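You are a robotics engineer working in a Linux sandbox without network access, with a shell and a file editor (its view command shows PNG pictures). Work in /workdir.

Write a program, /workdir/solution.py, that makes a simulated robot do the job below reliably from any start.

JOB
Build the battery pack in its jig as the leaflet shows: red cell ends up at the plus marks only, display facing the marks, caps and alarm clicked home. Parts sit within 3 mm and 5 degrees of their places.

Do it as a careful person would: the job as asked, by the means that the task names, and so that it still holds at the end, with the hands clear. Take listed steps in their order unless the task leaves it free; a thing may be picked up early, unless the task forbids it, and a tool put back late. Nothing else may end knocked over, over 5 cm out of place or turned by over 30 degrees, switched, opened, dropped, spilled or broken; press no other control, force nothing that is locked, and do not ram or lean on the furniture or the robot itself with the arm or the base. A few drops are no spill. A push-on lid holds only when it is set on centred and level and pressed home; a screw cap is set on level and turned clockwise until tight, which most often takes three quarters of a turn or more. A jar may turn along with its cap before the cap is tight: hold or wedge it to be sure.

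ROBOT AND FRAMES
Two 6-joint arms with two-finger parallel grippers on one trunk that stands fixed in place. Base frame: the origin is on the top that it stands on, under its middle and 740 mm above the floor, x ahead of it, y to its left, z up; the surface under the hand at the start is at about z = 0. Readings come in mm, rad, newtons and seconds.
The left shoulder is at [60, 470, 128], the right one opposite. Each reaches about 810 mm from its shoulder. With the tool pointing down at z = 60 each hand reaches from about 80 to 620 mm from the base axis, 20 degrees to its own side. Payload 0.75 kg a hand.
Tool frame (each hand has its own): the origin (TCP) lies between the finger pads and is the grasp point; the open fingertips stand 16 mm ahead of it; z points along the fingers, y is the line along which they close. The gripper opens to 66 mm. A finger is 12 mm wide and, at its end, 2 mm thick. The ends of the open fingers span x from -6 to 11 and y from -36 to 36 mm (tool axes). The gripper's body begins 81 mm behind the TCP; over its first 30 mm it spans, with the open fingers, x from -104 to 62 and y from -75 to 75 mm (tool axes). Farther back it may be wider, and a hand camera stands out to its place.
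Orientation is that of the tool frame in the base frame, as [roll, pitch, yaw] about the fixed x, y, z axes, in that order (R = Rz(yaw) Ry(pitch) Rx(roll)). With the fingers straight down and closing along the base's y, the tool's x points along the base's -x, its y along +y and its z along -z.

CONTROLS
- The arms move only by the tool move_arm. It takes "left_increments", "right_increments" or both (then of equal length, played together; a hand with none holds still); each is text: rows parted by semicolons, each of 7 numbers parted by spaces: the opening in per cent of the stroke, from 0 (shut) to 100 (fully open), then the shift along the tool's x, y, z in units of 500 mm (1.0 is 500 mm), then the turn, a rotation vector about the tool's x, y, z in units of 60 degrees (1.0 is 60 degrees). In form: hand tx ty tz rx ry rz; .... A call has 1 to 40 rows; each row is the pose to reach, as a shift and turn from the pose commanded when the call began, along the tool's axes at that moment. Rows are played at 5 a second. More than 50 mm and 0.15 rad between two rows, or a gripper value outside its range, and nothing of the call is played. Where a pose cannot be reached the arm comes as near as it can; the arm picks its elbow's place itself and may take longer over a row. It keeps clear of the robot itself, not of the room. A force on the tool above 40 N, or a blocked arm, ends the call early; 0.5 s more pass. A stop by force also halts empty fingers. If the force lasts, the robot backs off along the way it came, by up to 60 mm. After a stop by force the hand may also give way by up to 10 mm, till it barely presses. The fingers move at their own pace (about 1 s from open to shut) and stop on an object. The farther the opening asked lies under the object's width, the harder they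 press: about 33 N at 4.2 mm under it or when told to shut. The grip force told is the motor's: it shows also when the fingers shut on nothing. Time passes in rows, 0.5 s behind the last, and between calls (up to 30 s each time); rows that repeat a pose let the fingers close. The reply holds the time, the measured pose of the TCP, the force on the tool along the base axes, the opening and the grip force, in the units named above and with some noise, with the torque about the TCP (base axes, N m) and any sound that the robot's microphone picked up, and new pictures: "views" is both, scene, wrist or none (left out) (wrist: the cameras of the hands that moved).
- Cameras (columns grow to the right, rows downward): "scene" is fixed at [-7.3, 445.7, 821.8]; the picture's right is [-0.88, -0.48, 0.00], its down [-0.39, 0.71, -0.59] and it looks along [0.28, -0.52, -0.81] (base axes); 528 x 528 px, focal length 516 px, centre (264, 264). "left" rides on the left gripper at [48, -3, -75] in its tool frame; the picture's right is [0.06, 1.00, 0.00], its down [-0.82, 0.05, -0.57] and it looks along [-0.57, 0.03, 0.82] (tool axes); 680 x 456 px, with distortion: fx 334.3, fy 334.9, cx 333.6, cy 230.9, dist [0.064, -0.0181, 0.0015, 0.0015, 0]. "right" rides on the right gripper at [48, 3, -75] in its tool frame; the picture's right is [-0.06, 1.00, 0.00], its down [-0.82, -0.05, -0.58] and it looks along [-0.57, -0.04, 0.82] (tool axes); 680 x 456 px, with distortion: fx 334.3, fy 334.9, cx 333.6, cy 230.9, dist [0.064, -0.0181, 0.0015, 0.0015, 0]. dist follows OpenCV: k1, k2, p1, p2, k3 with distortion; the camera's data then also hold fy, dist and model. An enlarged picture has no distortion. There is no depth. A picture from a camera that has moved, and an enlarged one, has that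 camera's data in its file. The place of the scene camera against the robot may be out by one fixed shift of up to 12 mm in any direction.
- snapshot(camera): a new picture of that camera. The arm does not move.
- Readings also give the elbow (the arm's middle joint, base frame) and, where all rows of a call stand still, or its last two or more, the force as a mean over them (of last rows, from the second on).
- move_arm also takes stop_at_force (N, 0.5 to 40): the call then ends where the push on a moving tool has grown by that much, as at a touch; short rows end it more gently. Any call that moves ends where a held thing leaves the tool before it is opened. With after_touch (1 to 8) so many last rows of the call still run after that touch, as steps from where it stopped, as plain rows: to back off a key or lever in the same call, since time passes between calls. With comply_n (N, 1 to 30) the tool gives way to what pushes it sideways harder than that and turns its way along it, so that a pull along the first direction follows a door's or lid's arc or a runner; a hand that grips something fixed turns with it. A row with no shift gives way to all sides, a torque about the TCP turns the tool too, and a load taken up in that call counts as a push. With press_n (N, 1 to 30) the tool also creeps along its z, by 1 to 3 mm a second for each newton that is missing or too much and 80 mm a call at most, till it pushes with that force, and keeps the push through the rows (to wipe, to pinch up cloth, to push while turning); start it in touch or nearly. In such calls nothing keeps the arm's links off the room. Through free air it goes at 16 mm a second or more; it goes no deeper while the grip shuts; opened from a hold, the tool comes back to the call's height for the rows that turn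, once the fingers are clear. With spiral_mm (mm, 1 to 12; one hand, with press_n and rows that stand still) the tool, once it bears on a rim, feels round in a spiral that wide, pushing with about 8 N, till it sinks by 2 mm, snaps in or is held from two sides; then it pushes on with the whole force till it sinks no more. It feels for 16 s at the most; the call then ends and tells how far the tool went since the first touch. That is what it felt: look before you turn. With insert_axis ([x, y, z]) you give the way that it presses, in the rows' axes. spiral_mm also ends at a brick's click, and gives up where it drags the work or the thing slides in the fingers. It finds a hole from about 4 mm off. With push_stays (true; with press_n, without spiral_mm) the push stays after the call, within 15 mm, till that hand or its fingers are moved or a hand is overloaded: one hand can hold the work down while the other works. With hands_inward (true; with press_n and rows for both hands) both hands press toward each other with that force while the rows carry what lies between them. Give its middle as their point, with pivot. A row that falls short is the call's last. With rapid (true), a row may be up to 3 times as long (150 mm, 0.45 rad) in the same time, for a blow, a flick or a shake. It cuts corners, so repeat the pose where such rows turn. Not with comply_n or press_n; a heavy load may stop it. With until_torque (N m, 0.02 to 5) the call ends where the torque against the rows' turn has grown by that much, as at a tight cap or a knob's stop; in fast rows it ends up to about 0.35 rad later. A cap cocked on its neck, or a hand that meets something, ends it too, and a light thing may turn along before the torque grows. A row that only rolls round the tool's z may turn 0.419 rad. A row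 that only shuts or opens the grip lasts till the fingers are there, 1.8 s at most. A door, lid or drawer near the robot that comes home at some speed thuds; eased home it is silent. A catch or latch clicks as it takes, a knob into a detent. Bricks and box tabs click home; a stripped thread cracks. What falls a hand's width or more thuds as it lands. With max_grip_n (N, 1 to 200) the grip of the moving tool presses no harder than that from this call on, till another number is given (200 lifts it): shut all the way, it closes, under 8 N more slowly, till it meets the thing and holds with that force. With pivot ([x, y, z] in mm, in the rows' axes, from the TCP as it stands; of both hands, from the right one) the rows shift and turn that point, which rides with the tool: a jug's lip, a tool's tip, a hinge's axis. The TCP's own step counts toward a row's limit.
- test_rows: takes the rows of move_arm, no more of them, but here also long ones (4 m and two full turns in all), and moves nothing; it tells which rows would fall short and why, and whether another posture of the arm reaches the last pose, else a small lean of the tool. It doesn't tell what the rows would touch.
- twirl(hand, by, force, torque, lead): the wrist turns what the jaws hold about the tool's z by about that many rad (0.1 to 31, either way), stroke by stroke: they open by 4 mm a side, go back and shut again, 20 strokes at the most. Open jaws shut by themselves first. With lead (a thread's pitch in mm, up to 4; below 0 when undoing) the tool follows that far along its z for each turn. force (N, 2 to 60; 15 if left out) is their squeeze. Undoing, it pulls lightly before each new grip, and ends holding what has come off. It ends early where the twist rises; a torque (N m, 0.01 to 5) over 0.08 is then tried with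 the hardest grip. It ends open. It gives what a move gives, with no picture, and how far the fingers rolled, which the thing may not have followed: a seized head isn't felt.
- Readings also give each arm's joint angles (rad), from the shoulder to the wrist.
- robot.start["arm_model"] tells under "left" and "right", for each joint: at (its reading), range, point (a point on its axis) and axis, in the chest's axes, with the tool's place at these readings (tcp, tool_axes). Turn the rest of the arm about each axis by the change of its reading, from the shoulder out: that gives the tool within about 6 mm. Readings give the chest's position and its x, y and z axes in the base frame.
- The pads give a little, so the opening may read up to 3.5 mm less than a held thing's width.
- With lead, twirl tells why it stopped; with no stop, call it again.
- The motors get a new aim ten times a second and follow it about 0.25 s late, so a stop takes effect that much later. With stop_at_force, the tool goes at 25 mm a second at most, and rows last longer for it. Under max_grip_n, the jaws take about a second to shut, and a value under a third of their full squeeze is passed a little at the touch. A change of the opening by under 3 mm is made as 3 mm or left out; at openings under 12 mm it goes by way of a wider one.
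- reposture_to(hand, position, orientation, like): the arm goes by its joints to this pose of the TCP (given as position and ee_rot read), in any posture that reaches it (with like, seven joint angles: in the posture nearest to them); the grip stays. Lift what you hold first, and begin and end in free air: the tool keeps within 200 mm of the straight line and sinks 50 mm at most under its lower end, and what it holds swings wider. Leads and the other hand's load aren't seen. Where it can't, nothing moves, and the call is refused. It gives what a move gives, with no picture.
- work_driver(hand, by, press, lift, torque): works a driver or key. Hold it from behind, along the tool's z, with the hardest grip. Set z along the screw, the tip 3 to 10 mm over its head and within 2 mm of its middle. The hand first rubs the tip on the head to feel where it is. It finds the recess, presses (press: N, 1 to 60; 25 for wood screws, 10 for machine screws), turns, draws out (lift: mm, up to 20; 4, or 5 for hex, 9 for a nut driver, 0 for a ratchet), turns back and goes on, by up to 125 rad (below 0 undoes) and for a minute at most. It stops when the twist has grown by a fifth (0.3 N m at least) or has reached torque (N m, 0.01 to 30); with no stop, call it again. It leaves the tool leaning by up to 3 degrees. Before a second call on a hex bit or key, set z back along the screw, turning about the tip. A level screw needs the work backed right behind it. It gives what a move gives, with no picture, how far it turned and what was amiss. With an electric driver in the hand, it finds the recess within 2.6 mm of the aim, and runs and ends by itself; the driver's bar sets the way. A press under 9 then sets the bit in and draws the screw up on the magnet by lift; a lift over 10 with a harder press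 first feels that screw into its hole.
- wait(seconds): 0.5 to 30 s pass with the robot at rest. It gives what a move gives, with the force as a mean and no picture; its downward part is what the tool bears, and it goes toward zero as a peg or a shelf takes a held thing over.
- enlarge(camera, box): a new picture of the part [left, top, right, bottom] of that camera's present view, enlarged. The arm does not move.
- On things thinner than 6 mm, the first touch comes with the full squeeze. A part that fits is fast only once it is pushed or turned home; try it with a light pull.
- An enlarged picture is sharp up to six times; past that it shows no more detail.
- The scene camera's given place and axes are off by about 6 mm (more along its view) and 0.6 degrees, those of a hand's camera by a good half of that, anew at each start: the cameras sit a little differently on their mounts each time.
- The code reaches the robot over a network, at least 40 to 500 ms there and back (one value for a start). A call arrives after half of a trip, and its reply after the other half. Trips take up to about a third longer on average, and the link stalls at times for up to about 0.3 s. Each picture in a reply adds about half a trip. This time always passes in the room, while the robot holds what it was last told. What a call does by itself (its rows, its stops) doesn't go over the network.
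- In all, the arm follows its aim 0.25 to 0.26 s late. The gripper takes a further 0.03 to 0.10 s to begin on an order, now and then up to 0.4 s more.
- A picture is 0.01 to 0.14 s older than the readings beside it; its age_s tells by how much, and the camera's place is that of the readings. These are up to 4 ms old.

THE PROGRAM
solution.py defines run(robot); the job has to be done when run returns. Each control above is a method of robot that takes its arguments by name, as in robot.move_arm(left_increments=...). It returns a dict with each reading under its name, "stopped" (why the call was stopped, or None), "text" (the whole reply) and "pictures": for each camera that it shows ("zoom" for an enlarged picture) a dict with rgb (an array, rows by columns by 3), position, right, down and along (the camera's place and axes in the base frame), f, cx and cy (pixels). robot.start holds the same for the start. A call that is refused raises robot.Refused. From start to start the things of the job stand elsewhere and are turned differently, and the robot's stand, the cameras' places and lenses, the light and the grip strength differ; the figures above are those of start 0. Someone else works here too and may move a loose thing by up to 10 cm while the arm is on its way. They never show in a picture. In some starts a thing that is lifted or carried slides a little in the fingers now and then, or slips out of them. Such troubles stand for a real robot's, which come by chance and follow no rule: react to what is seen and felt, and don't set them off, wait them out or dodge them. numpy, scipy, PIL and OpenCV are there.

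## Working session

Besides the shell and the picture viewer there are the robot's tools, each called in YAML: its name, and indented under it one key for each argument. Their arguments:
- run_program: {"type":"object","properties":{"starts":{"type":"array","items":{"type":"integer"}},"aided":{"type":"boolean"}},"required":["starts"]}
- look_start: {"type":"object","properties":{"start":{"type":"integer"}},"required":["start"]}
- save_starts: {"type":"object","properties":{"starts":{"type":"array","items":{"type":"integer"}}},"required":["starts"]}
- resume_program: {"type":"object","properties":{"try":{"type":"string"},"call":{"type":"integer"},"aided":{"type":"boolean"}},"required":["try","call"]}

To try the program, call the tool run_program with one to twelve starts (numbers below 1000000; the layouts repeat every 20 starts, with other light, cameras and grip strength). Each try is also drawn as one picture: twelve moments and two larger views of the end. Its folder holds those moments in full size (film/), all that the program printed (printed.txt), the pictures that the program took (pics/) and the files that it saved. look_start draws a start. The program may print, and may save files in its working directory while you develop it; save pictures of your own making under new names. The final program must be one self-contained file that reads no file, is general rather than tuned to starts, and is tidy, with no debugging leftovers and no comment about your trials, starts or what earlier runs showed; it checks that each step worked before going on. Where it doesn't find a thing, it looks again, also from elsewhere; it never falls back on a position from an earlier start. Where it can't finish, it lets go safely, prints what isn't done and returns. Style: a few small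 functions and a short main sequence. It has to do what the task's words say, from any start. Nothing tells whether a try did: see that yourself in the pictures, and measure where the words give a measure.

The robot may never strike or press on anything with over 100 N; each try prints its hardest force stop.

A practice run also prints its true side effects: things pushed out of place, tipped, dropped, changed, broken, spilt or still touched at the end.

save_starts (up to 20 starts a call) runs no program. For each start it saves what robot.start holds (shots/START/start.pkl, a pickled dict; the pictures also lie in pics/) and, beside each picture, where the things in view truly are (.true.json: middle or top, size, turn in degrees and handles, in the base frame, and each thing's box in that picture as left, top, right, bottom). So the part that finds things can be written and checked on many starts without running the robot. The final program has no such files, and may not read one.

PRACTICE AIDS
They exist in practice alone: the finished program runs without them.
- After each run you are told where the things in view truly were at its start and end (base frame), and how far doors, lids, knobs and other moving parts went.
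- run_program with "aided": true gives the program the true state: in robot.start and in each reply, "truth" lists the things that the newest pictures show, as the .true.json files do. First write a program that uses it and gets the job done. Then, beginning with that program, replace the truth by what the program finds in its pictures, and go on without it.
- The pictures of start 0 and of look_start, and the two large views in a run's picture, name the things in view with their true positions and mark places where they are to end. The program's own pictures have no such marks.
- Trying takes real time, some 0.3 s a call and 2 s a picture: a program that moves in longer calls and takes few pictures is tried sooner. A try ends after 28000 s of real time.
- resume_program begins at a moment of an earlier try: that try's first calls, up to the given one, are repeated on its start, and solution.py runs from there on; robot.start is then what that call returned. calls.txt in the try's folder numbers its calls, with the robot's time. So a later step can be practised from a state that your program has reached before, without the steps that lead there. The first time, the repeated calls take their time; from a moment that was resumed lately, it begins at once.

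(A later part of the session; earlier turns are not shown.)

```bash
cd /workdir && cat src/d_fit.py src/e_hand.py src/f_arm.py
```

```text
# ---------------------------------------------------------------- pictures and fitting

def stated_pose(picture):
    axes = np.array([picture[k] for k in ("right", "down", "along")]).T
    return pose(picture["position"], Rotation.from_matrix(axes).as_matrix())


class View:
    """A picture without distortion, and the pose of the camera that took it."""

    def __init__(self, picture, at=None):
        self.rgb, self.f = picture["rgb"], picture["f"]
        self.centre = np.array([picture["cx"], picture["cy"]]) - 0.5
        if "dist" in picture:
            lens = np.array([[self.f, 0, self.centre[0]], [0, picture["fy"], self.centre[1]], [0, 0, 1]])
            plain = np.array([[self.f, 0, self.centre[0]], [0, self.f, self.centre[1]], [0, 0, 1]])
            self.rgb = cv2.undistort(self.rgb, lens, np.array(picture["dist"], float), None, plain)
        self.pose = stated_pose(picture) if at is None else at
        self.soft = cv2.GaussianBlur(np.float32(self.rgb), (0, 0), 0.7)
        self.open = (self.rgb.max(2) > 0).astype(np.uint8)
        self.open[:3] = self.open[-3:] = self.open[:, :3] = self.open[:, -3:] = 0

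    @property
    def eye(self):
        return self.pose[:3, 3]

    def project(self, points):
        p = apply(inv(self.pose), points)
        return self.centre + self.f * p[..., :2] / np.maximum(p[..., 2:], 1)

    def rays(self, pixels):
        flat = (np.asarray(pixels, float) - self.centre) / self.f
        return unit(np.concatenate([flat, np.ones_like(flat[..., :1])], -1) @ self.pose[:3, :3].T)

    def on_level(self, pixels, z):
        ray = self.rays(pixels)
        return self.eye + ray * (z - self.eye[2]) / np.minimum(ray[..., 2:], -0.05)

    def shows(self, pixels):
        return sample(self.open, pixels, cv2.INTER_NEAREST) > 0


def sample(image, pixels, mode=cv2.INTER_LINEAR):
    grid = np.float32(pixels) if pixels.ndim == 3 else np.float32(pixels)[:, None]
    if not grid.size:
        return np.zeros(pixels.shape[:-1] + image.shape[2:], image.dtype)
    out = cv2.remap(image, grid, None, mode)
    return out if pixels.ndim == 3 else out[:, 0]


def trace(bodies, eye, rays):
    """Range and paint of what each ray meets first, among the bodies and the table."""
    far = np.where(rays[:, 2] < 0, -eye[2] / np.minimum(rays[:, 2], -1e-9), np.inf)
    paint = np.full(len(rays), HUE["wood"])
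    for shape, at in bodies:
        reach, hue = shape.cast(apply(inv(at), eye), rays @ at[:3, :3])
        paint = np.where(reach < far, hue, paint)
        far = np.minimum(far, reach)
    return far, paint


def visible_edges(view, shape, at, others):
    """Edge points of a body that a view should show: place, pixel, normal and the paints on both sides."""
    corner, point, along = shape.edges_from(apply(inv(at), view.eye))
    corner, point, along = apply(at, corner), apply(at, point), along @ at[:3, :3].T
    pixel = view.project(corner)
    run = view.project(corner + 0.1 * along) - pixel
    reach = np.linalg.norm(corner - view.eye, axis=1)
    keep = np.flatnonzero(view.shows(pixel) & (np.linalg.norm(run, axis=1) * reach > 0.03 * view.f))
    bodies = [(shape, at)] + list(others)
    keep = keep[trace(bodies, view.eye, unit(corner[keep] - view.eye))[0] > reach[keep] - 0.5]
    point, pixel, normal, scale = point[keep], pixel[keep], unit(run[keep, ::-1] * (1, -1)), view.f / reach[keep]
    beside = np.concatenate([pixel + k * normal for k in (-3, -1, 1, 3)])
    paint = trace(bodies, view.eye, view.rays(beside))[1].reshape(4, -1).T
    keep = (paint[:, 0] == paint[:, 1]) & (paint[:, 2] == paint[:, 3]) & ((paint[:, 1] != paint[:, 2]) | (scale > 2.5))
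    return point[keep], view.project(point[keep]), normal[keep], paint[keep, 1:3]


def edge_response(view, pixel, normal, paints, span):
    """At every pixel step along each edge's normal: the gradient, and how like that edge it looks."""
    line = pixel[:, None] + np.arange(-span - 1, span + 2)[None, :, None] * normal[:, None]
    across = (normal[:, ::-1] * (1, -1))[:, None]
    profile = sum(sample(view.soft, line + k * across) for k in (-1.3, 0, 1.3)) / 3
    slope = tones(profile[:, 2:]) - tones(profile[:, :-2])
    wanted = TONES[paints[:, 1]] - TONES[paints[:, 0]]
    agree = np.clip(1.5 * (unit(slope) * unit(wanted)[:, None]).sum(2), 0, 1)
    agree = np.where(paints[:, :1] != paints[:, 1:], agree, 0.5)
    power, free = (slope ** 2).sum(2), sample(view.open, line, cv2.INTER_NEAREST)
    like = agree * power / (power + 0.07 ** 2) * free[:, 2:] * free[:, :-2]
    return np.linalg.norm(profile[:, 2:] - profile[:, :-2], axis=2), like


def edge_rows(view, point, normal, frame):
    """Pixels that each edge point moves along its normal per mm and degree that the frame moves."""
    local = apply(inv(view.pose), point)
    towards = np.c_[normal, -(normal * local[:, :2]).sum(1) / local[:, 2]] * (view.f / local[:, 2:])
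    towards = towards @ view.pose[:3, :3].T @ frame[:3, :3]
    return np.c_[towards, np.radians(np.cross(apply(inv(frame), point), towards))]


def nearest_peaks(strength, like, guess, width):
    """For each edge point the best gradient peak near the guess: its offset and its worth."""
    span = strength.shape[1] // 2
    left, mid, right = strength[:, :-2], strength[:, 1:-1], strength[:, 2:]
    peak = (mid >= left) & (mid > right)
    where = np.arange(1 - span, span) + 0.5 * (right - left) / np.maximum(2 * mid - left - right, 1e-6) * peak
    worth = peak * like[:, 1:-1] * np.exp(-0.5 * ((where - guess[:, None]) / width) ** 2)
    best = np.arange(len(mid)), worth.argmax(1)
    return where[best], worth[best]


def coarse_shift(rows, response, spread):
    """The pose change, searched from many draws of the prior, under which most edge points fall on edges."""
    rarity = ((rows @ np.linalg.inv(rows.T @ rows + np.linalg.inv(spread))) * rows).sum(1)
    pick = RNG.choice(len(rows), 400, p=rarity / rarity.sum())
    rows, response, span = rows[pick], np.pad(response[pick], ((0, 0), (1, 1))), response.shape[1] // 2 + 1
    prior, offsets = np.linalg.inv(spread), np.arange(-span, span + 1)
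    outer = (rows[:, :, None] * rows[:, None]).reshape(-1, 36)
    tries = (RNG.normal(size=(1500, 6)) * RNG.uniform(0, 1.4, (1500, 1))) @ np.linalg.cholesky(spread).T
    for blur, keep in zip(np.geomspace(max(span / 12, 1.5), 1.0, 5), (120, 60, 30, 15, 8)):
        mass = gaussian_filter1d(response, blur, axis=1, mode="constant")
        centre = gaussian_filter1d(response * offsets, blur, axis=1, mode="constant") / (mass + 1e-6)
        mass[:, [0, -1]] = 0
        for _ in range(4):
            index = np.arange(len(rows)), np.clip(np.rint(tries @ rows.T) + span, 0, 2 * span).astype(int)
            trust = mass[index] * blur
            best = np.argsort(0.002 * ((tries @ prior) * tries).sum(1) - np.sqrt(trust + 0.05).mean(1))[:keep]
            trust = trust[best] * 100 / len(rows) / blur ** 2
            pull = (trust * centre[index[0], index[1][best]]) @ rows
            tries = np.linalg.solve((trust @ outer).reshape(-1, 6, 6) + prior, pull[..., None])[..., 0]
    return tries[0]


def fit(shape, at, views, sigma, others=(), frame=None, coarse=True, edges=visible_edges):
    """Moves a body till its edges lie on those in the views.

    sigma is how unsure its pose is (mm and degrees, along and about the axes of frame).
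    Returns the pose, the share of its edges that was found, and what the views tell of the pose.
    """
    frame = at if frame is None else frame
    spread = np.diag(np.square(sigma, dtype=float)) if np.ndim(sigma) == 1 else sigma
    prior, total = np.linalg.inv(spread), np.zeros(6)
    share, info = 0.0, np.zeros((6, 6))
    for wide in ((True, False, False) if coarse else (False, False)):
        now = frame @ step(total) @ inv(frame) @ at
        seen = [(view, *edges(view, shape, now, others)) for view in views]
        seen = [s for s in seen if len(s[1]) > 3]
        if sum(len(s[1]) for s in seen) < 12:
            return at, 0.0, np.zeros((6, 6))
        rows = np.concatenate([edge_rows(s[0], s[1], s[3], frame @ pose(total[:3])) for s in seen])
        span = int(np.clip(2.5 * np.sqrt(((rows @ spread) * rows).sum(1)).mean() + 4, 8, 90)) if wide else 7
        strength, like = map(np.concatenate, zip(*(edge_response(s[0], *s[2:], span) for s in seen)))
        change = np.zeros(6)
        if wide:
            change = coarse_shift(rows, like ** 2, spread)
        for width in (3, 2.2, 1.6, 1.2, 1.2):
            where, worth = nearest_peaks(strength, like, rows @ change, width)
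            trust = worth / max(1.0, worth.sum() / 40) / 0.6 ** 2
            info = (rows.T * trust) @ rows
            change = np.linalg.solve(info + prior, (rows.T * trust) @ where - prior @ total)
        total = unstep(pose(total[:3]) @ step(change) @ step(np.r_[0, 0, 0, total[3:]]))
        share = worth.sum() / sum(np.where(s[4][:, 0] == s[4][:, 1], 0.5, 1.0).sum() for s in seen)
    return frame @ step(total) @ inv(frame) @ at, share, info


# ---------------------------------------------------------------- the hand (tool axes)

TIP, OPEN = 16.0, 66.0
# Sections of a finger: z, its x from and to, and its inner and outer face beyond half the opening.
FINGER = np.array([[TIP, -5.1, 5.1, 0.8, 2.1], [-18.7, -18.5, 11.8, 4.6, 16.7],
                   [-38.7, -26.3, 21.0, 6.8, 26.0], [-50, -30, 31, 7, 29], [-72, -24, 24, 7, 29]])
# The rest of the hand as boxes: rail, camera, mount and wrist.
PALM = [((-24, -78, -102), (30, 78, -73)), ((30, -12, -95), (64, 12, -68)),
        ((-106, -32, -135), (-40, 32, -92)), ((-38, -42, -235), (38, 42, -100))]


def finger_corners(opening, side, z):
    x0, x1, inner, outer = (np.interp(-z, -FINGER[:, 0], FINGER[:, k]) for k in range(1, 5))
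    return np.array([(x, side * (opening / 2 + y), z) for x, y in ((x0, inner), (x1, inner), (x1, outer), (x0, outer))])


def hand_points(opening):
    """Points on the outside of the hand, and for each its grade: fingertip, finger or palm."""
    sections = [finger_corners(opening, side, z) for side in ENDS for z in (TIP, 10, 2, -8, -18, -28, -38, -50, -62)]
    points = [np.r_[corners, (corners[::2] + corners[1::2]) / 2] for corners in sections]
    for lo, hi in PALM:
        grid = np.array(np.meshgrid(*(np.linspace(a, b, int((b - a) / 28) + 2) for a, b in zip(lo, hi)))).reshape(3, -1).T
        points.append(grid[((grid == lo) | (grid == hi)).any(1)])
    points = np.concatenate(points)
    return points, np.digitize(-points[:, 2], [0, 65])


def hide_fingers(view, tool, opening):
    for side in ENDS:
        for near, far in zip(FINGER[:-1, 0], FINGER[1:, 0]):
            corners = np.r_[finger_corners(opening, side, near), finger_corners(opening, side, far)]
            outline = cv2.convexHull(np.int32(np.rint(view.project(apply(tool, corners)))))
            cv2.fillConvexPoly(view.open, outline, 0)
            cv2.polylines(view.open, [outline], True, 0, int(view.f / 70))


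def finger_edges(view, opening, tool, _others):
    """The outline of the fingertips, in the form that visible_edges gives."""
    found = []
    for side in ENDS:
        tip, root = finger_corners(opening, side, TIP), finger_corners(opening, side, -18.7)
        middle = view.project(apply(tool, np.r_[tip, root].mean(0)))
        for a, b in ((tip[0], tip[1]), (tip[0], root[0]), (tip[2], root[2])):
            point = apply(tool, a + np.linspace(0.1, 0.9, 12)[:, None] * (b - a))
            pixel = view.project(point)
            normal = unit(pixel[-1] - pixel[0])[::-1] * (1, -1)
            normal *= np.sign(normal @ (pixel[0] - middle))
            found.append((point, pixel, normal + 0 * pixel, np.tile([HUE["black"], HUE["silver"]], (12, 1))))
    return [np.concatenate(column) for column in zip(*found)]


def true_mount(pictures, mount, opening):
    """The camera's pose on the hand, from where its pictures show the fingers."""
    views = [View(picture, mount) for picture in pictures]
    tool = np.eye(4)
    for sigma in ([5, 5, 6, 0.3, 0.3, 0.3], [2, 2, 3, 0.2, 0.2, 0.2]):
        tool, share, _ = fit(opening, tool, views, sigma, frame=mount, edges=finger_edges)
    return inv(tool) @ mount, share


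# ---------------------------------------------------------------- the arms

SHOULDER = dict(left=(60, 470, 128), right=(60, -470, 128))
LINKS = ((0 * Z, Z), (0 * Z, Y), (60 * X + 300 * Z, Y), (300 * Z, Z), (0 * Z, Y), (0 * Z, Z))
WRIST = 199.7
LEAN_BACK, STRETCH = -34, 28  # the least readings of shoulder and elbow; the room ends behind the shoulder
FRICTION = np.array([0.12, 0.6, 0.4, 0.13, 0.25, 0.18])  # how far each joint trails its aim
STIFFNESS = np.radians([43, 265, 227, 10, 37, 10])  # N m per degree
TOUCH = 7.5  # the upward force, as read, that friction alone does not explain
# How far the readings may be from the truth: joint zeros, flex per N m, the arm's foot, the tool.
ERRORS = np.ravel([[2.5] * 6, [0.01, 0.4, 0.6, 1.5, 1.5, 0.01], [12, 12, 3, 0.3, 0.3, 1.5], [3, 3, 3, 0.7, 0.7, 0.7]])
UNMODELLED = np.diag(np.square([1.0, 1.0, 1.0, 0.25, 0.25, 0.2]))


def chain(q):
    """The tool's pose from the shoulder, and each joint's place and axis."""
    at, places, axes = np.eye(4), [], []
    for k, (shift, axis) in enumerate(LINKS):
        at = at @ pose(shift) @ turn(axis, q[..., k])
        places.append(at[..., :3, 3])
        axes.append(at[..., :3, :3] @ axis)
    return at @ pose(WRIST * Z), np.stack(places, -2), np.stack(axes, -2)


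def unchain(tool):
    """The joint angles for a tool pose from the shoulder; a stretched arm where it is too far."""
    wrist = tool[..., :3, 3] - WRIST * tool[..., :3, 2]
    upper, kink, fore = norm(LINKS[2][0]), np.radians(angle(LINKS[2][0], Z)), norm(LINKS[3][0])
    bend = np.arccos(np.clip(((wrist ** 2).sum(-1) - upper ** 2 - fore ** 2) / (2 * upper * fore), -1, 1))
    lean = np.radians(angle(wrist, Z)) - np.arctan2(fore * np.sin(bend), upper + fore * np.cos(bend)) - kink
    waist, lean, bend = np.degrees([np.arctan2(wrist[..., 1], wrist[..., 0]), lean, bend + kink])
    m = turn(Y, -lean - bend) @ turn(Z, -waist) @ tool
    hand = np.degrees([np.arctan2(m[..., 1, 2], m[..., 0, 2]), np.arccos(np.clip(m[..., 2, 2], -1, 1)),
                       np.arctan2(m[..., 2, 1], -m[..., 2, 0])])
    return np.stack([waist, lean, bend, *hand], -1)


def levers(q, point):
    """Torque at each joint per newton of upward force at a point of the hand."""
    tool, places, axes = chain(q)
    return np.cross(axes, (tool @ pose(point))[..., None, :3, 3] - places)[..., 2] / 1000


def weight(q):
    return -7.4 * levers(q, -120 * Z)


def strain(q):
    """How awkward a posture is: near a joint's stop, leaning back, stretched, or with a straight wrist."""
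    easy = np.array([[-150, -20, 62, -70, 50, -140], [150, 55, 150, 70, 108, 140]])
    worst = np.array([[-170, -32, 36, -130, 18, -168], [170, 67, 172, 130, 121, 168]])
    return (20 * np.maximum((q[..., None, :] - easy) / (worst - easy), 0) ** 4).sum((-1, -2))


class Arm:
    """One arm: what it reads, where it truly is, and how to get it somewhere."""

    def __init__(self, robot, side):
        self.robot, self.side, self.foot = robot, side, pose(SHOULDER[side])
        self.errors, self.spread, self.sightings = 0 * ERRORS, np.diag(ERRORS ** 2), []
        self.held, self.local, self.clicked = None, np.eye(4), False
        self.note(robot.start)
        self.aim, self.opening, self.sag = self.q, OPEN, np.zeros(6)
        self.stated_mount = inv(self.read) @ stated_pose(robot.start["pictures"][side])
        self.mount = true_mount([robot.start["pictures"][side]], self.stated_mount, self.width)[0]

    def note(self, reply):
        turned = Rotation.from_euler("xyz", reply[self.side + "_ee_rot"]).as_matrix()
        self.read, self.width = pose(reply[self.side + "_position"], turned), reply[self.side + "_gripper_width"]
        self.q, self.force = unchain(inv(self.foot) @ self.read), np.array(reply[self.side + "_wrist_force"])
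        heard = reply["text"].partition("heard:")[2].partition("\n")[0]
        self.reply, self.clicked = reply, self.clicked or "snap" in heard or "click" in heard

    def model(self, q, errors=None):
        """The true pose of the tool at these joint readings."""
        zero, flex, foot, tool = np.split(self.errors if errors is None else errors, 4, axis=-1)
        return self.foot @ step(foot) @ chain(q + zero + flex * weight(q))[0] @ step(tool) @ self.local

    @property
    def tool(self):
        return self.model(self.q)

    def joints(self, tool):
        """The joint readings at which the tool truly has this pose."""
        zero, flex, foot, offset = np.split(self.errors, 4)
        q = plain = unchain(inv(self.foot @ step(foot)) @ tool @ inv(step(offset) @ self.local)) - zero
        for _ in range(2):
            q = plain - flex * weight(q)
        return q

    def misses(self, q, cameras):
        """How far these camera poses are from the model's, and how that changes with the model's errors."""
        nudged = self.errors + 0.01 * np.eye(len(ERRORS) + 1, len(ERRORS), -1)
        miss = unstep(inv(cameras) @ self.model(q, nudged[:, None]) @ self.mount)
        return miss[0], np.moveaxis(miss[1:] - miss[0], 0, -1) / 0.01

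    def learn(self, camera, info):
        """Refits the model with one more sighting of where the camera truly is. What is left over holds locally."""
        self.sightings.append((self.q, camera, info @ inv(np.eye(6) + UNMODELLED @ info)))
        q, cameras, trust = map(np.array, zip(*self.sightings))
        self.local = np.eye(4)
        for robust in (0, 0, 1, 1):
            miss, slope = self.misses(q, cameras)
            held = trust / (1 + robust * np.einsum("ni,nij,nj->n", miss, trust, miss) / 20)[:, None, None]
            pull = slope.swapaxes(1, 2) @ held
            self.spread = inv((pull @ slope).sum(0) + np.diag(ERRORS ** -2.0))
            self.errors = self.errors - self.spread @ ((pull @ miss[..., None]).sum(0)[:, 0] + self.errors / ERRORS ** 2)
        self.local = self.mount @ step(-UNMODELLED @ trust[-1] @ self.misses(q, cameras)[0][-1]) @ inv(self.mount)

    def doubt(self):
        """The covariance of the camera's pose, in its own axes."""
        slope = self.misses(self.q[None], self.tool @ self.mount)[1][0]
        return slope @ self.spread @ slope.T + UNMODELLED

    def play(self, aims, pace=45.0, **options):
        """Sends joint aims as rows of at most pace mm."""
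        rows = []
        for a, b in zip([self.aim, *aims], aims):
            shift, spin = norm(unstep(inv(chain(a)[0]) @ chain(b)[0]).reshape(2, 3), axis=1)
            n = int(max(shift / pace, spin / 6.0, np.abs(b - a).max() / 6.0)) + 1
            rows += list(np.linspace(a, b, n + 1)[1:])
        for first in range(0, len(rows), 18):
            part = np.array(rows[first:first + 18])
            moves = unstep(inv(chain(self.aim)[0]) @ chain(part)[0]) / np.repeat([500, 60], 3)
            text = "; ".join(" ".join(f"{v:.5f}" for v in (min(100 * self.opening / OPEN, 100), *move)) for move in moves)
            self.note(self.robot.move_arm(**{self.side + "_increments": text}, **options))
            self.aim = self.q if self.reply["stopped"] else part[-1]
            TRACE(self)
            if self.reply["stopped"]:
                raise Trouble(f"the {self.side} arm was stopped ({self.reply['stopped']})")

    def follow(self, path, pace=45.0):
        """Moves through these joint readings, aiming ahead by what friction and sag take off."""
        if (np.min(path, axis=0)[1:3] < (LEAN_BACK - 4, STRETCH - 1)).any():
            raise Trouble("the place is out of reach")
        aims, lead = [], np.clip(self.aim + self.sag - self.q, -FRICTION, FRICTION)
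        for move, q in zip(np.diff([self.q, *path], axis=0), path):
            lead = np.clip(lead + 4 * move, -FRICTION, FRICTION)
            aims.append(q - self.sag + lead)
        self.play(aims, pace)
        moved = (np.abs(lead) >= FRICTION) & (np.ptp([*path], axis=0) > 3)
        self.sag = np.clip(self.sag + 0.5 * moved * (self.q - path[-1]), -1, 1)

    def line(self, tool, pace=8.0):
        """Moves the tool straight to a pose."""
        here = self.tool
        move = unstep(inv(here) @ tool)
        parts = np.linspace(0, 1, int(norm(move) / (0.8 * pace)) + 3)[1:, None]
        self.follow(self.joints(here @ step(parts * move)), pace)

    def plumb(self, tool, point=TIP * Z, entry=0.0, firm=TOUCH, within=0.5):
        """Goes straight up or down to a pose in short steps, steering a point of the hand along the plumb line.

        The steps are shortest near both ends and entry mm above the pose. What bars the way is pushed
        straight down with up to firm newtons, or till it clicks. Gives the height that is left.
        """
        goal, steered, self.clicked = apply(tool, point), np.zeros(2), False
        first = left = apply(self.tool, point)[2] - goal[2]
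        self.line(pose((first - np.clip(first, -3, 3)) * Z) @ tool)
        for _ in range(150):
            here, before = apply(self.tool, point), left
            left = here[2] - goal[2]
            barred = self.force[2] > TOUCH and before - left < 0.5 and first > 0
            STEP(self, here - goal, unstep(self.tool @ inv(tool))[3:], barred)
            pushed = self.clicked and first > 0 or barred and self.force[2] > firm or norm(self.force) > 35
            if pushed or left * np.sign(first) < within:
                break
            if barred:
                change = -2.0 * levers(self.q, point) / STIFFNESS
            else:
                stride = np.clip(min(abs(left), abs(left - entry), abs(left - first) + 5) / 3, max(1, within), 8)
                play = np.repeat([0.8 * (0 < left < entry - 1), 0.2], 3)
                miss = np.r_[goal - here, unstep(tool @ inv(self.tool))[3:]]
                move = np.clip(0.7 * (miss - np.clip(miss, -play, play)), -1.5, 1.5) * (1, 1, 1, 0.4, 0.4, 0.4)
                move[2] = -np.sign(first) * (0.4 if 0 < left - entry < 5 and norm(miss[:2]) > 1.3 else stride)
                change = np.diff(self.joints(np.array([np.eye(4), pose(here) @ step(move) @ pose(-here)]) @ self.tool), axis=0)[0]
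                steered += move[:2]
            if norm(steered) > 25:
                raise Trouble(f"the {self.side} hand is caught on something")
            self.play([self.aim + change / 2, self.aim + change])
        return left

    def relax(self):
        """Stops pushing, and stays in place."""
        self.play([self.q - self.sag] * 2, 6)

    def grip(self, width):
        self.opening = width
        self.play([self.aim] * 3)

    def view(self, picture):
        tool = self.tool
        view = View(picture, tool @ self.mount @ inv(self.read @ self.stated_mount) @ stated_pose(picture))
        hide_fingers(view, tool, self.width)
        return view

    def look(self):
        self.play([self.aim], views="wrist")
        return self.view(self.reply["pictures"][self.side])

    def zoom(self, points):
        """An enlarged view that holds these points, as far as the camera has them in sight."""
        plain = self.robot.start["pictures"][self.side]
        size = np.array(plain["rgb"].shape[1::-1])
        local = apply(inv(self.tool @ self.mount), points)
        pixels = np.clip((plain["cx"], plain["cy"]) + plain["f"] * local[:, :2] / np.maximum(local[:, 2:], 1), 0, size)
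        half = size * np.clip((np.ptp(pixels, axis=0) / size).max() * 0.55, 1 / 10, 0.49)
        middle = np.clip((pixels.min(0) + pixels.max(0)) / 2, half, size - half)
        box = [int(v) for v in (*(middle - half), *(middle + half))]
        return self.view(self.robot.enlarge(camera=self.side, box=box)["pictures"]["zoom"])
```

```bash
cd /workdir && cat src/g_bench.py src/h_see.py src/i_recognise.py
```

```text
# ---------------------------------------------------------------- the bench as a map of heights

GRID = np.stack(np.meshgrid(np.arange(-100, 760, 2.0), np.arange(-640, 640, 2.0), [0], indexing="ij"), -1)[:, :, 0]


def spot(points):
    """The map's indices under these points."""
    index = np.clip((points[..., :2] - GRID[0, 0, :2]) / 2 + 0.5, 0, np.array(GRID.shape[:2]) - 1).astype(int)
    return index[..., 0], index[..., 1]


def widen(image, mm):
    return cv2.dilate(image, cv2.getStructuringElement(cv2.MORPH_ELLIPSE, (2 * (mm // 2) + 1,) * 2))


def relief(bodies):
    top = np.zeros(GRID.shape[:2], np.float32)
    for shape, at in bodies:
        i, j = spot(apply(at, shape.corners))
        patch = np.s_[i.min():i.max() + 1, j.min():j.max() + 1]
        eye = at[:3, 3] + 1e6 * Z
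        far = shape.cast(apply(inv(at), eye), unit(GRID[patch].reshape(-1, 3) - eye) @ at[:3, :3])[0]
        top[patch] = np.maximum(top[patch], eye[2] - far.reshape(top[patch].shape))
    return top


class Bench:
    """All that is known: both arms, the board, the parts, and where other things stand."""

    def __init__(self, robot):
        self.robot, self.arms = robot, [Arm(robot, side) for side in SHOULDER]
        self.board, self.parts, self.clutter = None, [], relief([(STAND, np.eye(4))])

    def bodies(self, *but):
        known = [(part.kind.shape, part.at) for part in self.parts if part not in but]
        return known if BOARD in but else known + [(BOARD, self.board)]

    def heights(self, *but):
        return np.maximum(self.clutter, relief(self.bodies(*but)))


def clearances(heights):
    """The heights as fingertips, fingers, palm and forearm have to keep them."""
    return np.array([widen(heights, side) + above for side, above in ((2, 0.7), (6, 4), (18, 8), (40, 25))])


def hand_cost(arm, tools, opening, clear):
    """How unwise each tool pose is, for the joints and for what the arm would come near."""
    points, grade = hand_points(opening)
    q = arm.joints(tools)
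    cost = strain(q)
    good = cost < 60
    points = apply(tools[good], points)
    under = spot(points)
    touch, near = ((clear[(grade + k, *under)] - points[..., 2]).max(1) for k in (0, 1))
    elbow, wrist = (chain(q[good])[1][:, 2:4] + arm.foot[:3, 3]).swapaxes(0, 1)
    forearm = np.linspace(elbow, wrist, 8, axis=1)
    touch = np.maximum(touch, (clear[3][spot(forearm)] + 20 - forearm[..., 2]).max(1))
    cost[good] += 15 * np.sqrt(np.maximum(touch, 0)) + 0.25 * np.clip(near, 0, 16)
    return np.where(good, cost, 1e3)


def parking(arm):
    return arm.foot @ turn(Z, -15 * np.sign(arm.foot[1, 3])) @ pose((260, 0, 110)) @ turn(Y, 180)


def park(bench, *arms):
    for arm in arms:
        if norm(arm.tool[:3, 3] - parking(arm)[:3, 3]) > 60:
            carry(bench, arm, parking(arm))


def travel(bench, arm, tool):
    """Parks the other arm and takes this one's tool to a pose, or as near above it as is safe."""
    park(bench, *(other for other in bench.arms if other is not arm))
    carry(bench, arm, tool)


def carry(bench, arm, tool):
    """Takes the tool towards a pose by its joints, keeping above whatever is in the way."""
    ends = np.array([arm.q, arm.joints(tool)])
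    tools = arm.model(np.linspace(*ends, int(np.ptp(ends, axis=0).max() / 2.5) + 2))
    points = hand_points(max(arm.width, arm.opening))[0]
    if arm.held:
        points = np.r_[points, apply(arm.held.place, arm.held.kind.skin[0])]
    points = apply(tools, points)
    rise = (np.maximum(widen(bench.heights(arm.held), 24), 72)[spot(points)] + 20 - points[..., 2]).max(1)
    rise = maximum_filter1d(np.clip(rise, 0, 150), 5)
    first, rise = rise[0], np.maximum(rise, gaussian_filter1d(rise, 2))
    path = arm.joints(pose(rise[:, None] * Z) @ tools)
    path[:, 1:3] = np.maximum(path[:, 1:3] + np.minimum(path[:, 1:2] - LEAN_BACK, 0), (LEAN_BACK, STRETCH))
    if first > 8:
        arm.plumb(pose(min(first, 45) * Z) @ arm.tool, within=4)
        arm.line(arm.model(path[0]), 15)
    arm.follow([*path[2:-1:2], path[-1]])


def vantage(bench, arm, point, distance, wish):
    """A tool pose near the wished turn from which the camera has a clear view of the point, and its cost."""
    yaw, lean, tip = np.meshgrid(np.arange(-180, 180, 15), np.arange(-45, 46, 15), np.arange(-30, 31, 15))
    turns = (wish @ turn(Z, yaw) @ turn(Y, lean) @ turn(X, tip)).reshape(-1, 4, 4)
    turns = turns[angle(turns[:, :3, 2], -Z) < 50]
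    tools = pose(point) @ turns @ pose(-arm.mount[:3, 3] - distance * apply(turn(Y, -18), Z))
    heights = bench.heights()
    sight = point + np.linspace(22, distance, 60)[:, None] * unit((tools @ arm.mount)[:, None, :3, 3] - point)
    cost = hand_cost(arm, tools, OPEN, clearances(np.maximum(heights, 45) + 15))
    cost += 20 * (widen(heights, 6)[spot(sight)] > sight[..., 2]).any(1)
    cost += (norm(unstep(inv(wish) @ turns)[:, 3:], axis=1) / 25) ** 2
    return tools[cost.argmin()], cost.min()


# ---------------------------------------------------------------- finding the board

def table_tones(view, z=0.0):
    """The picture laid onto the map, and where on the map it shows anything."""
    pixels = view.project(GRID + z * Z)
    return tones(sample(view.soft, pixels)), view.shows(pixels)


def find_board(view):
    """The board's pose in a picture, and the share of its edges that was found."""
    tone, shown = table_tones(view, BOARD_TOP)
    green = shown & (tone[..., 0] < -0.14) & (tone[..., 1] < -0.02)
    evidence = np.float32(green - 0.5 * (shown & (tone[..., 0] > 0.05) & (tone[..., 1] < -0.12)))[::2, ::2]
    around = np.stack(np.mgrid[-80:81, -80:81, 0:1], -1)[:, :, 0] * 4.0
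    found = []
    for yaw in range(0, 180, 3):
        inside = (np.abs(apply(turn(Z, -yaw), around)) <= BOARD.half[0] + Z).all(2)
        cover = cv2.filter2D(evidence, -1, np.float32(inside), borderType=cv2.BORDER_CONSTANT)
        found.append((cover.max(), yaw, GRID[::2, ::2].reshape(-1, 3)[cover.argmax()]))
    _, yaw, middle = max(found, key=lambda f: f[0])
    fits = []
    for flip in (0, 180):
        at = pose(middle) @ turn(Z, yaw + flip) @ pose(-BOARD.mid[0] * X)
        for sigma in ([15, 15, 6, 0.5, 0.5, 3], [4, 4, 4, 0.4, 0.4, 1]):
            at, share, _ = fit(BOARD, at, [view], sigma)
        fits.append((pose(at[:3, 3] * (1, 1, 0)) @ turn(Z, np.degrees(np.arctan2(at[1, 0], at[0, 0]))), share))
    return max(fits, key=lambda f: f[1])


def sight_board(bench, arm):
    """Takes a picture, and learns from the board in it where the arm truly is."""
    arm.local = np.eye(4)
    view, doubt = arm.look(), arm.doubt()
    best = None, 0.0, None
    for wide in (1.5, 3, 12):
        at = fit(BOARD, bench.board, [view], wide * doubt, bench.bodies(BOARD), view.pose)[0]
        best = max(best, fit(BOARD, at, [view], 6 * UNMODELLED, bench.bodies(BOARD), view.pose), key=lambda f: f[1] - 0.03 * (f is not best))
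        if best[1] > 0.45:
            break
    at, share, info = best
    DEBUG('  sight', arm.side, 'share %.2f' % share, unstep(inv(view.pose) @ bench.board @ inv(at) @ view.pose) if share else '', np.sqrt(np.diag(inv(info + inv(UNMODELLED)))) if share else '')
    if share > 0.33:
        arm.learn(bench.board @ inv(at) @ view.pose, info)
        view.pose = arm.tool @ arm.mount
    return view


def survey(bench):
    """Pictures of the whole bench from both hands."""
    views = []
    for arm in bench.arms:
        side, taken = np.sign(arm.foot[1, 3]), []
        for x, y, yaw, lean in ((-10, 90, 0, 0), (-50, 60, -70, -15), (-110, 90, -160, 0),
                                (-150, 130, -20, 10), (-50, 190, 70, 0)):
            point = apply(bench.board, BOARD.mid[0]) + (x, side * y, 0)
            travel(bench, arm, vantage(bench, arm, point, 330, turn(Z, side * yaw) @ turn(Y, 180 + lean))[0])
            taken.append((sight_board(bench, arm), arm.q))
        arm.local = np.eye(4)
        for view, q in taken:
            view.pose = arm.model(q) @ arm.mount
            views.append(view)
    return views


def find_clutter(bench, views):
    """Heights to keep off: the robot's stand, and wherever the views show something wide instead of bare table."""
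    board = widen(np.uint8(relief([(BOARD, bench.board)]) > 0), 10)
    bare, seen = 0, 0
    for view in views:
        tone, shown = table_tones(view)
        wood = shown & (widen(board, 90) > board) & (norm(tone[..., :2] - TONES[HUE["wood"], :2], axis=2) < 0.15)
        if wood.sum() > 500:
            red, blue, bright = np.moveaxis(tone - np.median(tone[wood], axis=0), 2, 0)
            off = np.abs(red - blue) + 0.5 * np.abs(red + blue) + 0.4 * np.maximum(-bright - 0.05, 0)
            bare, seen = bare + (shown & (off < 0.1)), seen + shown
    other = cv2.medianBlur(np.uint8((bare < 0.3 * seen) > board), 7)
    other = cv2.morphologyEx(other, cv2.MORPH_OPEN, widen(np.pad(np.uint8([[1]]), 11), 22))
    depth = 2 * cv2.distanceTransform(widen(other, 4), cv2.DIST_L2, 3)
    return np.maximum(np.minimum(12 * depth, np.clip(1.6 * depth, 90, 150)), relief([(STAND, np.eye(4))]))


# ---------------------------------------------------------------- recognising the parts

def likelihoods(rgb):
    """How likely these colours are under each paint: plain, in glare, or black in the table's or the mat's light."""
    paints = np.array(list(PAINT.values()))
    tone, like = tones(rgb)[..., None, :], 0
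    shaded = [(0.15 * (paints.max(1) < 60), paints * light) for light in ((0.6, 0.48, 0.35), (0.38, 0.5, 0.42))]
    for share, colours in [(1, paints), (0.5, 1.15 * paints + 40)] + shaded:
        typical = tones(np.minimum(colours, 255))
        strength, out, off = norm(typical[:, :2], axis=1), unit(typical[:, :2] + 1e-4), tone - typical
        miss = np.stack([(off[..., :2] * out).sum(-1), (off[..., :2] * out[:, ::-1] * (1, -1)).sum(-1), off[..., 2]], -1)
        spread = np.c_[0.04 + 0.2 * strength, 0.04 + 0.07 * strength, 0.17 + 0 * strength]
        spread[[HUE["wood"], HUE["mat"]], :2] = 0.055, 0.04
        like = like + share * np.float32((1 + ((miss / spread) ** 2).sum(-1) / 6) ** -4 / spread.prod(1))
    return like


class Evidence:
    """For every second pixel of a view, how much it speaks for each paint rather than for the bare bench."""

    def __init__(self, bench, view, *sought):
        self.view, rgb = view, view.soft[::2, ::2]
        self.pixels = np.dstack(np.meshgrid(*map(np.arange, rgb.shape[1::-1]))) * 2
        ground = view.on_level(self.pixels, BOARD_TOP)
        inside = (BOARD.half[0] - np.abs(apply(inv(bench.board), ground) - BOARD.mid[0]))[..., :2].min(2)
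        weight = view.open[::2, ::2] * (inside > -230) * np.where(bench.clutter[spot(ground)] > 0, 0.2, 1)
        gain = ((rgb + 1) / np.where(inside[..., None] > 0, PAINT["mat"], PAINT["wood"]))[weight == 1]
        like = likelihoods(rgb / (np.median(gain, axis=0) if len(gain) > 500 else 1))
        bare = (like[..., HUE["wood"]] * (inside < 6) + like[..., HUE["mat"]] * (inside > -6))[..., None]
        self.votes = np.float32(weight[..., None] * (like - bare - 3) / (like + bare + 12))
        for shape, at in bench.bodies(*sought):
            self.explain(shape, at)

    def explain(self, shape, at):
        """Lets a known body account for the pixels that it covers."""
        for lo, hi, paint in zip(shape.lo, shape.hi, shape.paint):
            corners = apply(at, np.array(np.meshgrid(*zip(lo, hi))).reshape(3, -1).T)
            if paint != HUE["mat"] and apply(inv(self.view.pose), corners)[:, 2].min() > 20:
                outline = cv2.convexHull(np.int32(np.rint(self.view.project(corners) / 2)))
                covered = widen(cv2.fillConvexPoly(np.zeros(self.votes.shape[:2], np.uint8), outline, 1), 2) > 0
                alike = norm(TONES[:, :2] - TONES[paint, :2], axis=1) < 0.25
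                votes = self.votes[covered]
                self.votes[covered] = np.maximum(votes, 0) * ~alike * (votes[:, paint, None] < 0.2)


def support(kind, poses, evidence, count=400):
    """The evidence for a part at each of these poses, and how much of it could have been seen."""
    points, normals, paints = (column[:count] for column in kind.skin)
    points, normals = apply(poses, points), normals @ poses[:, :3, :3].swapaxes(1, 2)
    total, seen = 0, 0
    for one in evidence:
        to_eye = one.view.eye - points[:, 0]
        facing = np.maximum(normals @ (350 * to_eye / (to_eye ** 2).sum(1, keepdims=True))[..., None], 0)[..., 0]
        column, row = np.clip(one.view.project(points) / 2 + 0.5, 0, one.pixels[-1, -1] / 2).astype(int).transpose(2, 0, 1)
        votes = one.votes[row, column, paints]
        total, seen = total + (facing * votes).mean(1), seen + (facing * np.abs(votes)).mean(1)
    return total, seen


def draw_poses(kind, evidence, floor, likely, count):
    """Resting poses that put some point of the part on some pixel of its main paint."""
    points, _, paints = kind.skin
    main = np.bincount(paints).argmax()
    poses = turn(Z, RNG.uniform(0, 360, count)) @ RNG.choice(kind.rests, count)
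    point = apply(poses, RNG.choice(points[paints == main], count)[:, None])[:, 0]
    for one, k in zip(evidence, np.array_split(np.arange(count), len(evidence))):
        weight = cv2.erode(np.maximum(one.votes[..., main], 0), np.ones((2, 2))) ** 4
        weight = (weight * likely[spot(one.view.on_level(one.pixels, 20))]).ravel() + 1e-9
        pixels = RNG.choice(one.pixels.reshape(-1, 2), len(k), p=weight / weight.sum())
        level = floor[spot(one.view.on_level(pixels, point[k, 2:]))][:, None] + RNG.exponential(3, (len(k), 1))
        poses[k, :3, 3] += one.view.on_level(pixels, point[k, 2:] + level) - point[k]
    return poses


def improve(kind, poses, evidence, floor, likely, keeps=(40, 40, 30, 30, 20, 20, 12, 12, 8, 8, 6, 6, 4, 4)):
    """Jiggles the most promising poses towards more evidence and a likely way to lie. Gives the best."""
    size = kind.shape.bounds[1] - kind.shape.bounds[0]
    sigma = np.r_[2 + size / 8, 200 / np.maximum(size[[1, 2, 1]], size[[2, 0, 0]]) + 3]
    score = support(kind, poses, evidence, 60)[0] * likely[spot(poses[:, :3, 3])]
    for keep, scale in zip(keeps, np.geomspace(1, 0.15, len(keeps))):
        jiggle = RNG.normal(size=(keep, 30, 6)) * sigma * scale * (RNG.random((keep, 30, 6)) < 0.5)
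        jiggle[:, 0] = 0
        tries = poses[np.argsort(-score)[:keep], None] @ pose(kind.middle) @ step(jiggle) @ pose(-kind.middle)
        tilt = angle(tries[..., None, 2, :3], kind.rests[:, 2, :3]).min(-1)
        points = apply(tries, kind.skin[0][:80])
        gap = (points[..., 2] - floor[spot(points)]).min(-1)
        scores = support(kind, tries.reshape(-1, 4, 4), evidence, int(60 / scale))[0].reshape(keep, -1)
        scores *= np.where(scores > 0, likely[spot(points.mean(-2))] / (1 + (tilt / 80) ** 2 + (gap / 20) ** 2), 1)
        poses, score = tries[np.arange(keep), scores.argmax(1)], scores.max(1)
    return poses[score.argmax()]


def recognise(bench, kind, evidence, near=None):
    """The best supported pose of one more part of this kind, anywhere or near a point; or None."""
    built = bench.bodies(*(part for part in bench.parts if part.seat is None))
    floor = cv2.erode(relief(built), np.ones((3, 3)))
    likely = np.where(cv2.erode(bench.clutter, np.ones((9, 9))) > 25, 0.2, 1.0)
    if near is not None:
        likely *= norm(GRID - near * (1, 1, 0), axis=2) < 50
    for _ in range(4):
        at = improve(kind, draw_poses(kind, evidence, floor, likely, 5000), evidence, floor, likely)
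        total, seen = np.ravel(support(kind, at[None], evidence))
        DEBUG(kind.name, apply(at, kind.middle), 'total %.2f quality %.2f' % (total, total / (seen + 0.05)))
        for one in evidence:
            one.explain(kind.shape, at)
        if total > 0.3 * (seen + 0.05):
            return at


def take_stock(bench, views):
    """Finds the clutter and all the parts that are not yet built in."""
    bench.parts = [part for part in bench.parts if part.seat is not None]
    bench.clutter = find_clutter(bench, views)
    evidence = [Evidence(bench, view) for view in views]
    for kind in KINDS:
        for _ in range(kind.count - sum(part.kind is kind for part in bench.parts)):
            at = recognise(bench, kind, evidence)
            if at is not None:
                bench.parts.append(Part(kind, at))


def flaws(view, shape, at):
    """How much the picture has of edges on a body's plain faces, and of plainness where it has a hole."""
    pixels = np.dstack(np.meshgrid(*map(np.arange, view.open.shape[::-1])))[::3, ::3]
    far, paint = shape.cast(apply(inv(at), view.eye), view.rays(pixels.reshape(-1, 2)) @ at[:3, :3])
    body = np.uint8(far < np.inf).reshape(pixels.shape[:2]) & view.open[::3, ::3]
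    hole = body & (paint == HUE["dark"]).reshape(body.shape)
    plain, size = body - hole, int(0.4 * view.f / norm(at[:3, 3] - view.eye) + 0.5)
    for pixel in visible_edges(view, shape, at, ())[1]:
        cv2.circle(plain, np.int32(np.rint(pixel / 3)), size, 0, -1)
    bright = tones(cv2.blur(view.soft, (3, 3))[::3, ::3])[..., 2]
    slope = cv2.morphologyEx(bright, cv2.MORPH_GRADIENT, np.ones((2, 2)))
    stray = (slope[cv2.erode(plain, np.ones((3, 3))) > 0] > 0.06).sum() / (plain.sum() + 50)
    even = hole.sum() > 40 and np.ptp(np.percentile(bright[cv2.erode(hole, np.ones((2, 2))) > 0], [5, 95])) < 0.04
    return 2 * stray + 0.2 * even


def best_way_up(kind, at, views, others):
    """Tries all the ways a part could lie near this pose on close views. Gives the best, and its merit."""
    middle = apply(at, kind.middle)
    flat = at[:3, np.abs(at[2, :3]).argmin()]
    yaws = turn(Z, np.degrees(np.arctan2(flat[1], flat[0])) + np.arange(0, 360, 30))
    ways = [at]
    for way in (yaws[:, None] @ pose(rot=kind.rests[:, :3, :3])).reshape(-1, 4, 4):
        if all(norm(unstep(inv(way) @ old @ kind.twins)[:, 3:], axis=1).min() > 14 for old in ways):
            ways.append(pose(middle) @ way @ pose(-kind.middle))
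    for sigma, some, keep in (([3, 3, 3, 5, 5, 9], views[:1], 6), ([3, 3, 3, 5, 5, 5], views, 1)):
        tried = []
        for way in ways:
            merit = 0
            for view in some:
                way, share, _ = fit(kind.shape, way, [view], sigma, others, pose(apply(way, kind.middle)))
                merit += (share - (flaws(view, kind.shape, way) if keep == 1 else 0)) / len(some)
            tried.append((merit, way))
        merits, ways = zip(*sorted(tried, key=lambda t: -t[0])[:keep])
        DEBUG('   merits', np.array(sorted(t[0] for t in tried)[::-1][:4]))
    return ways[0], merits[0]
```

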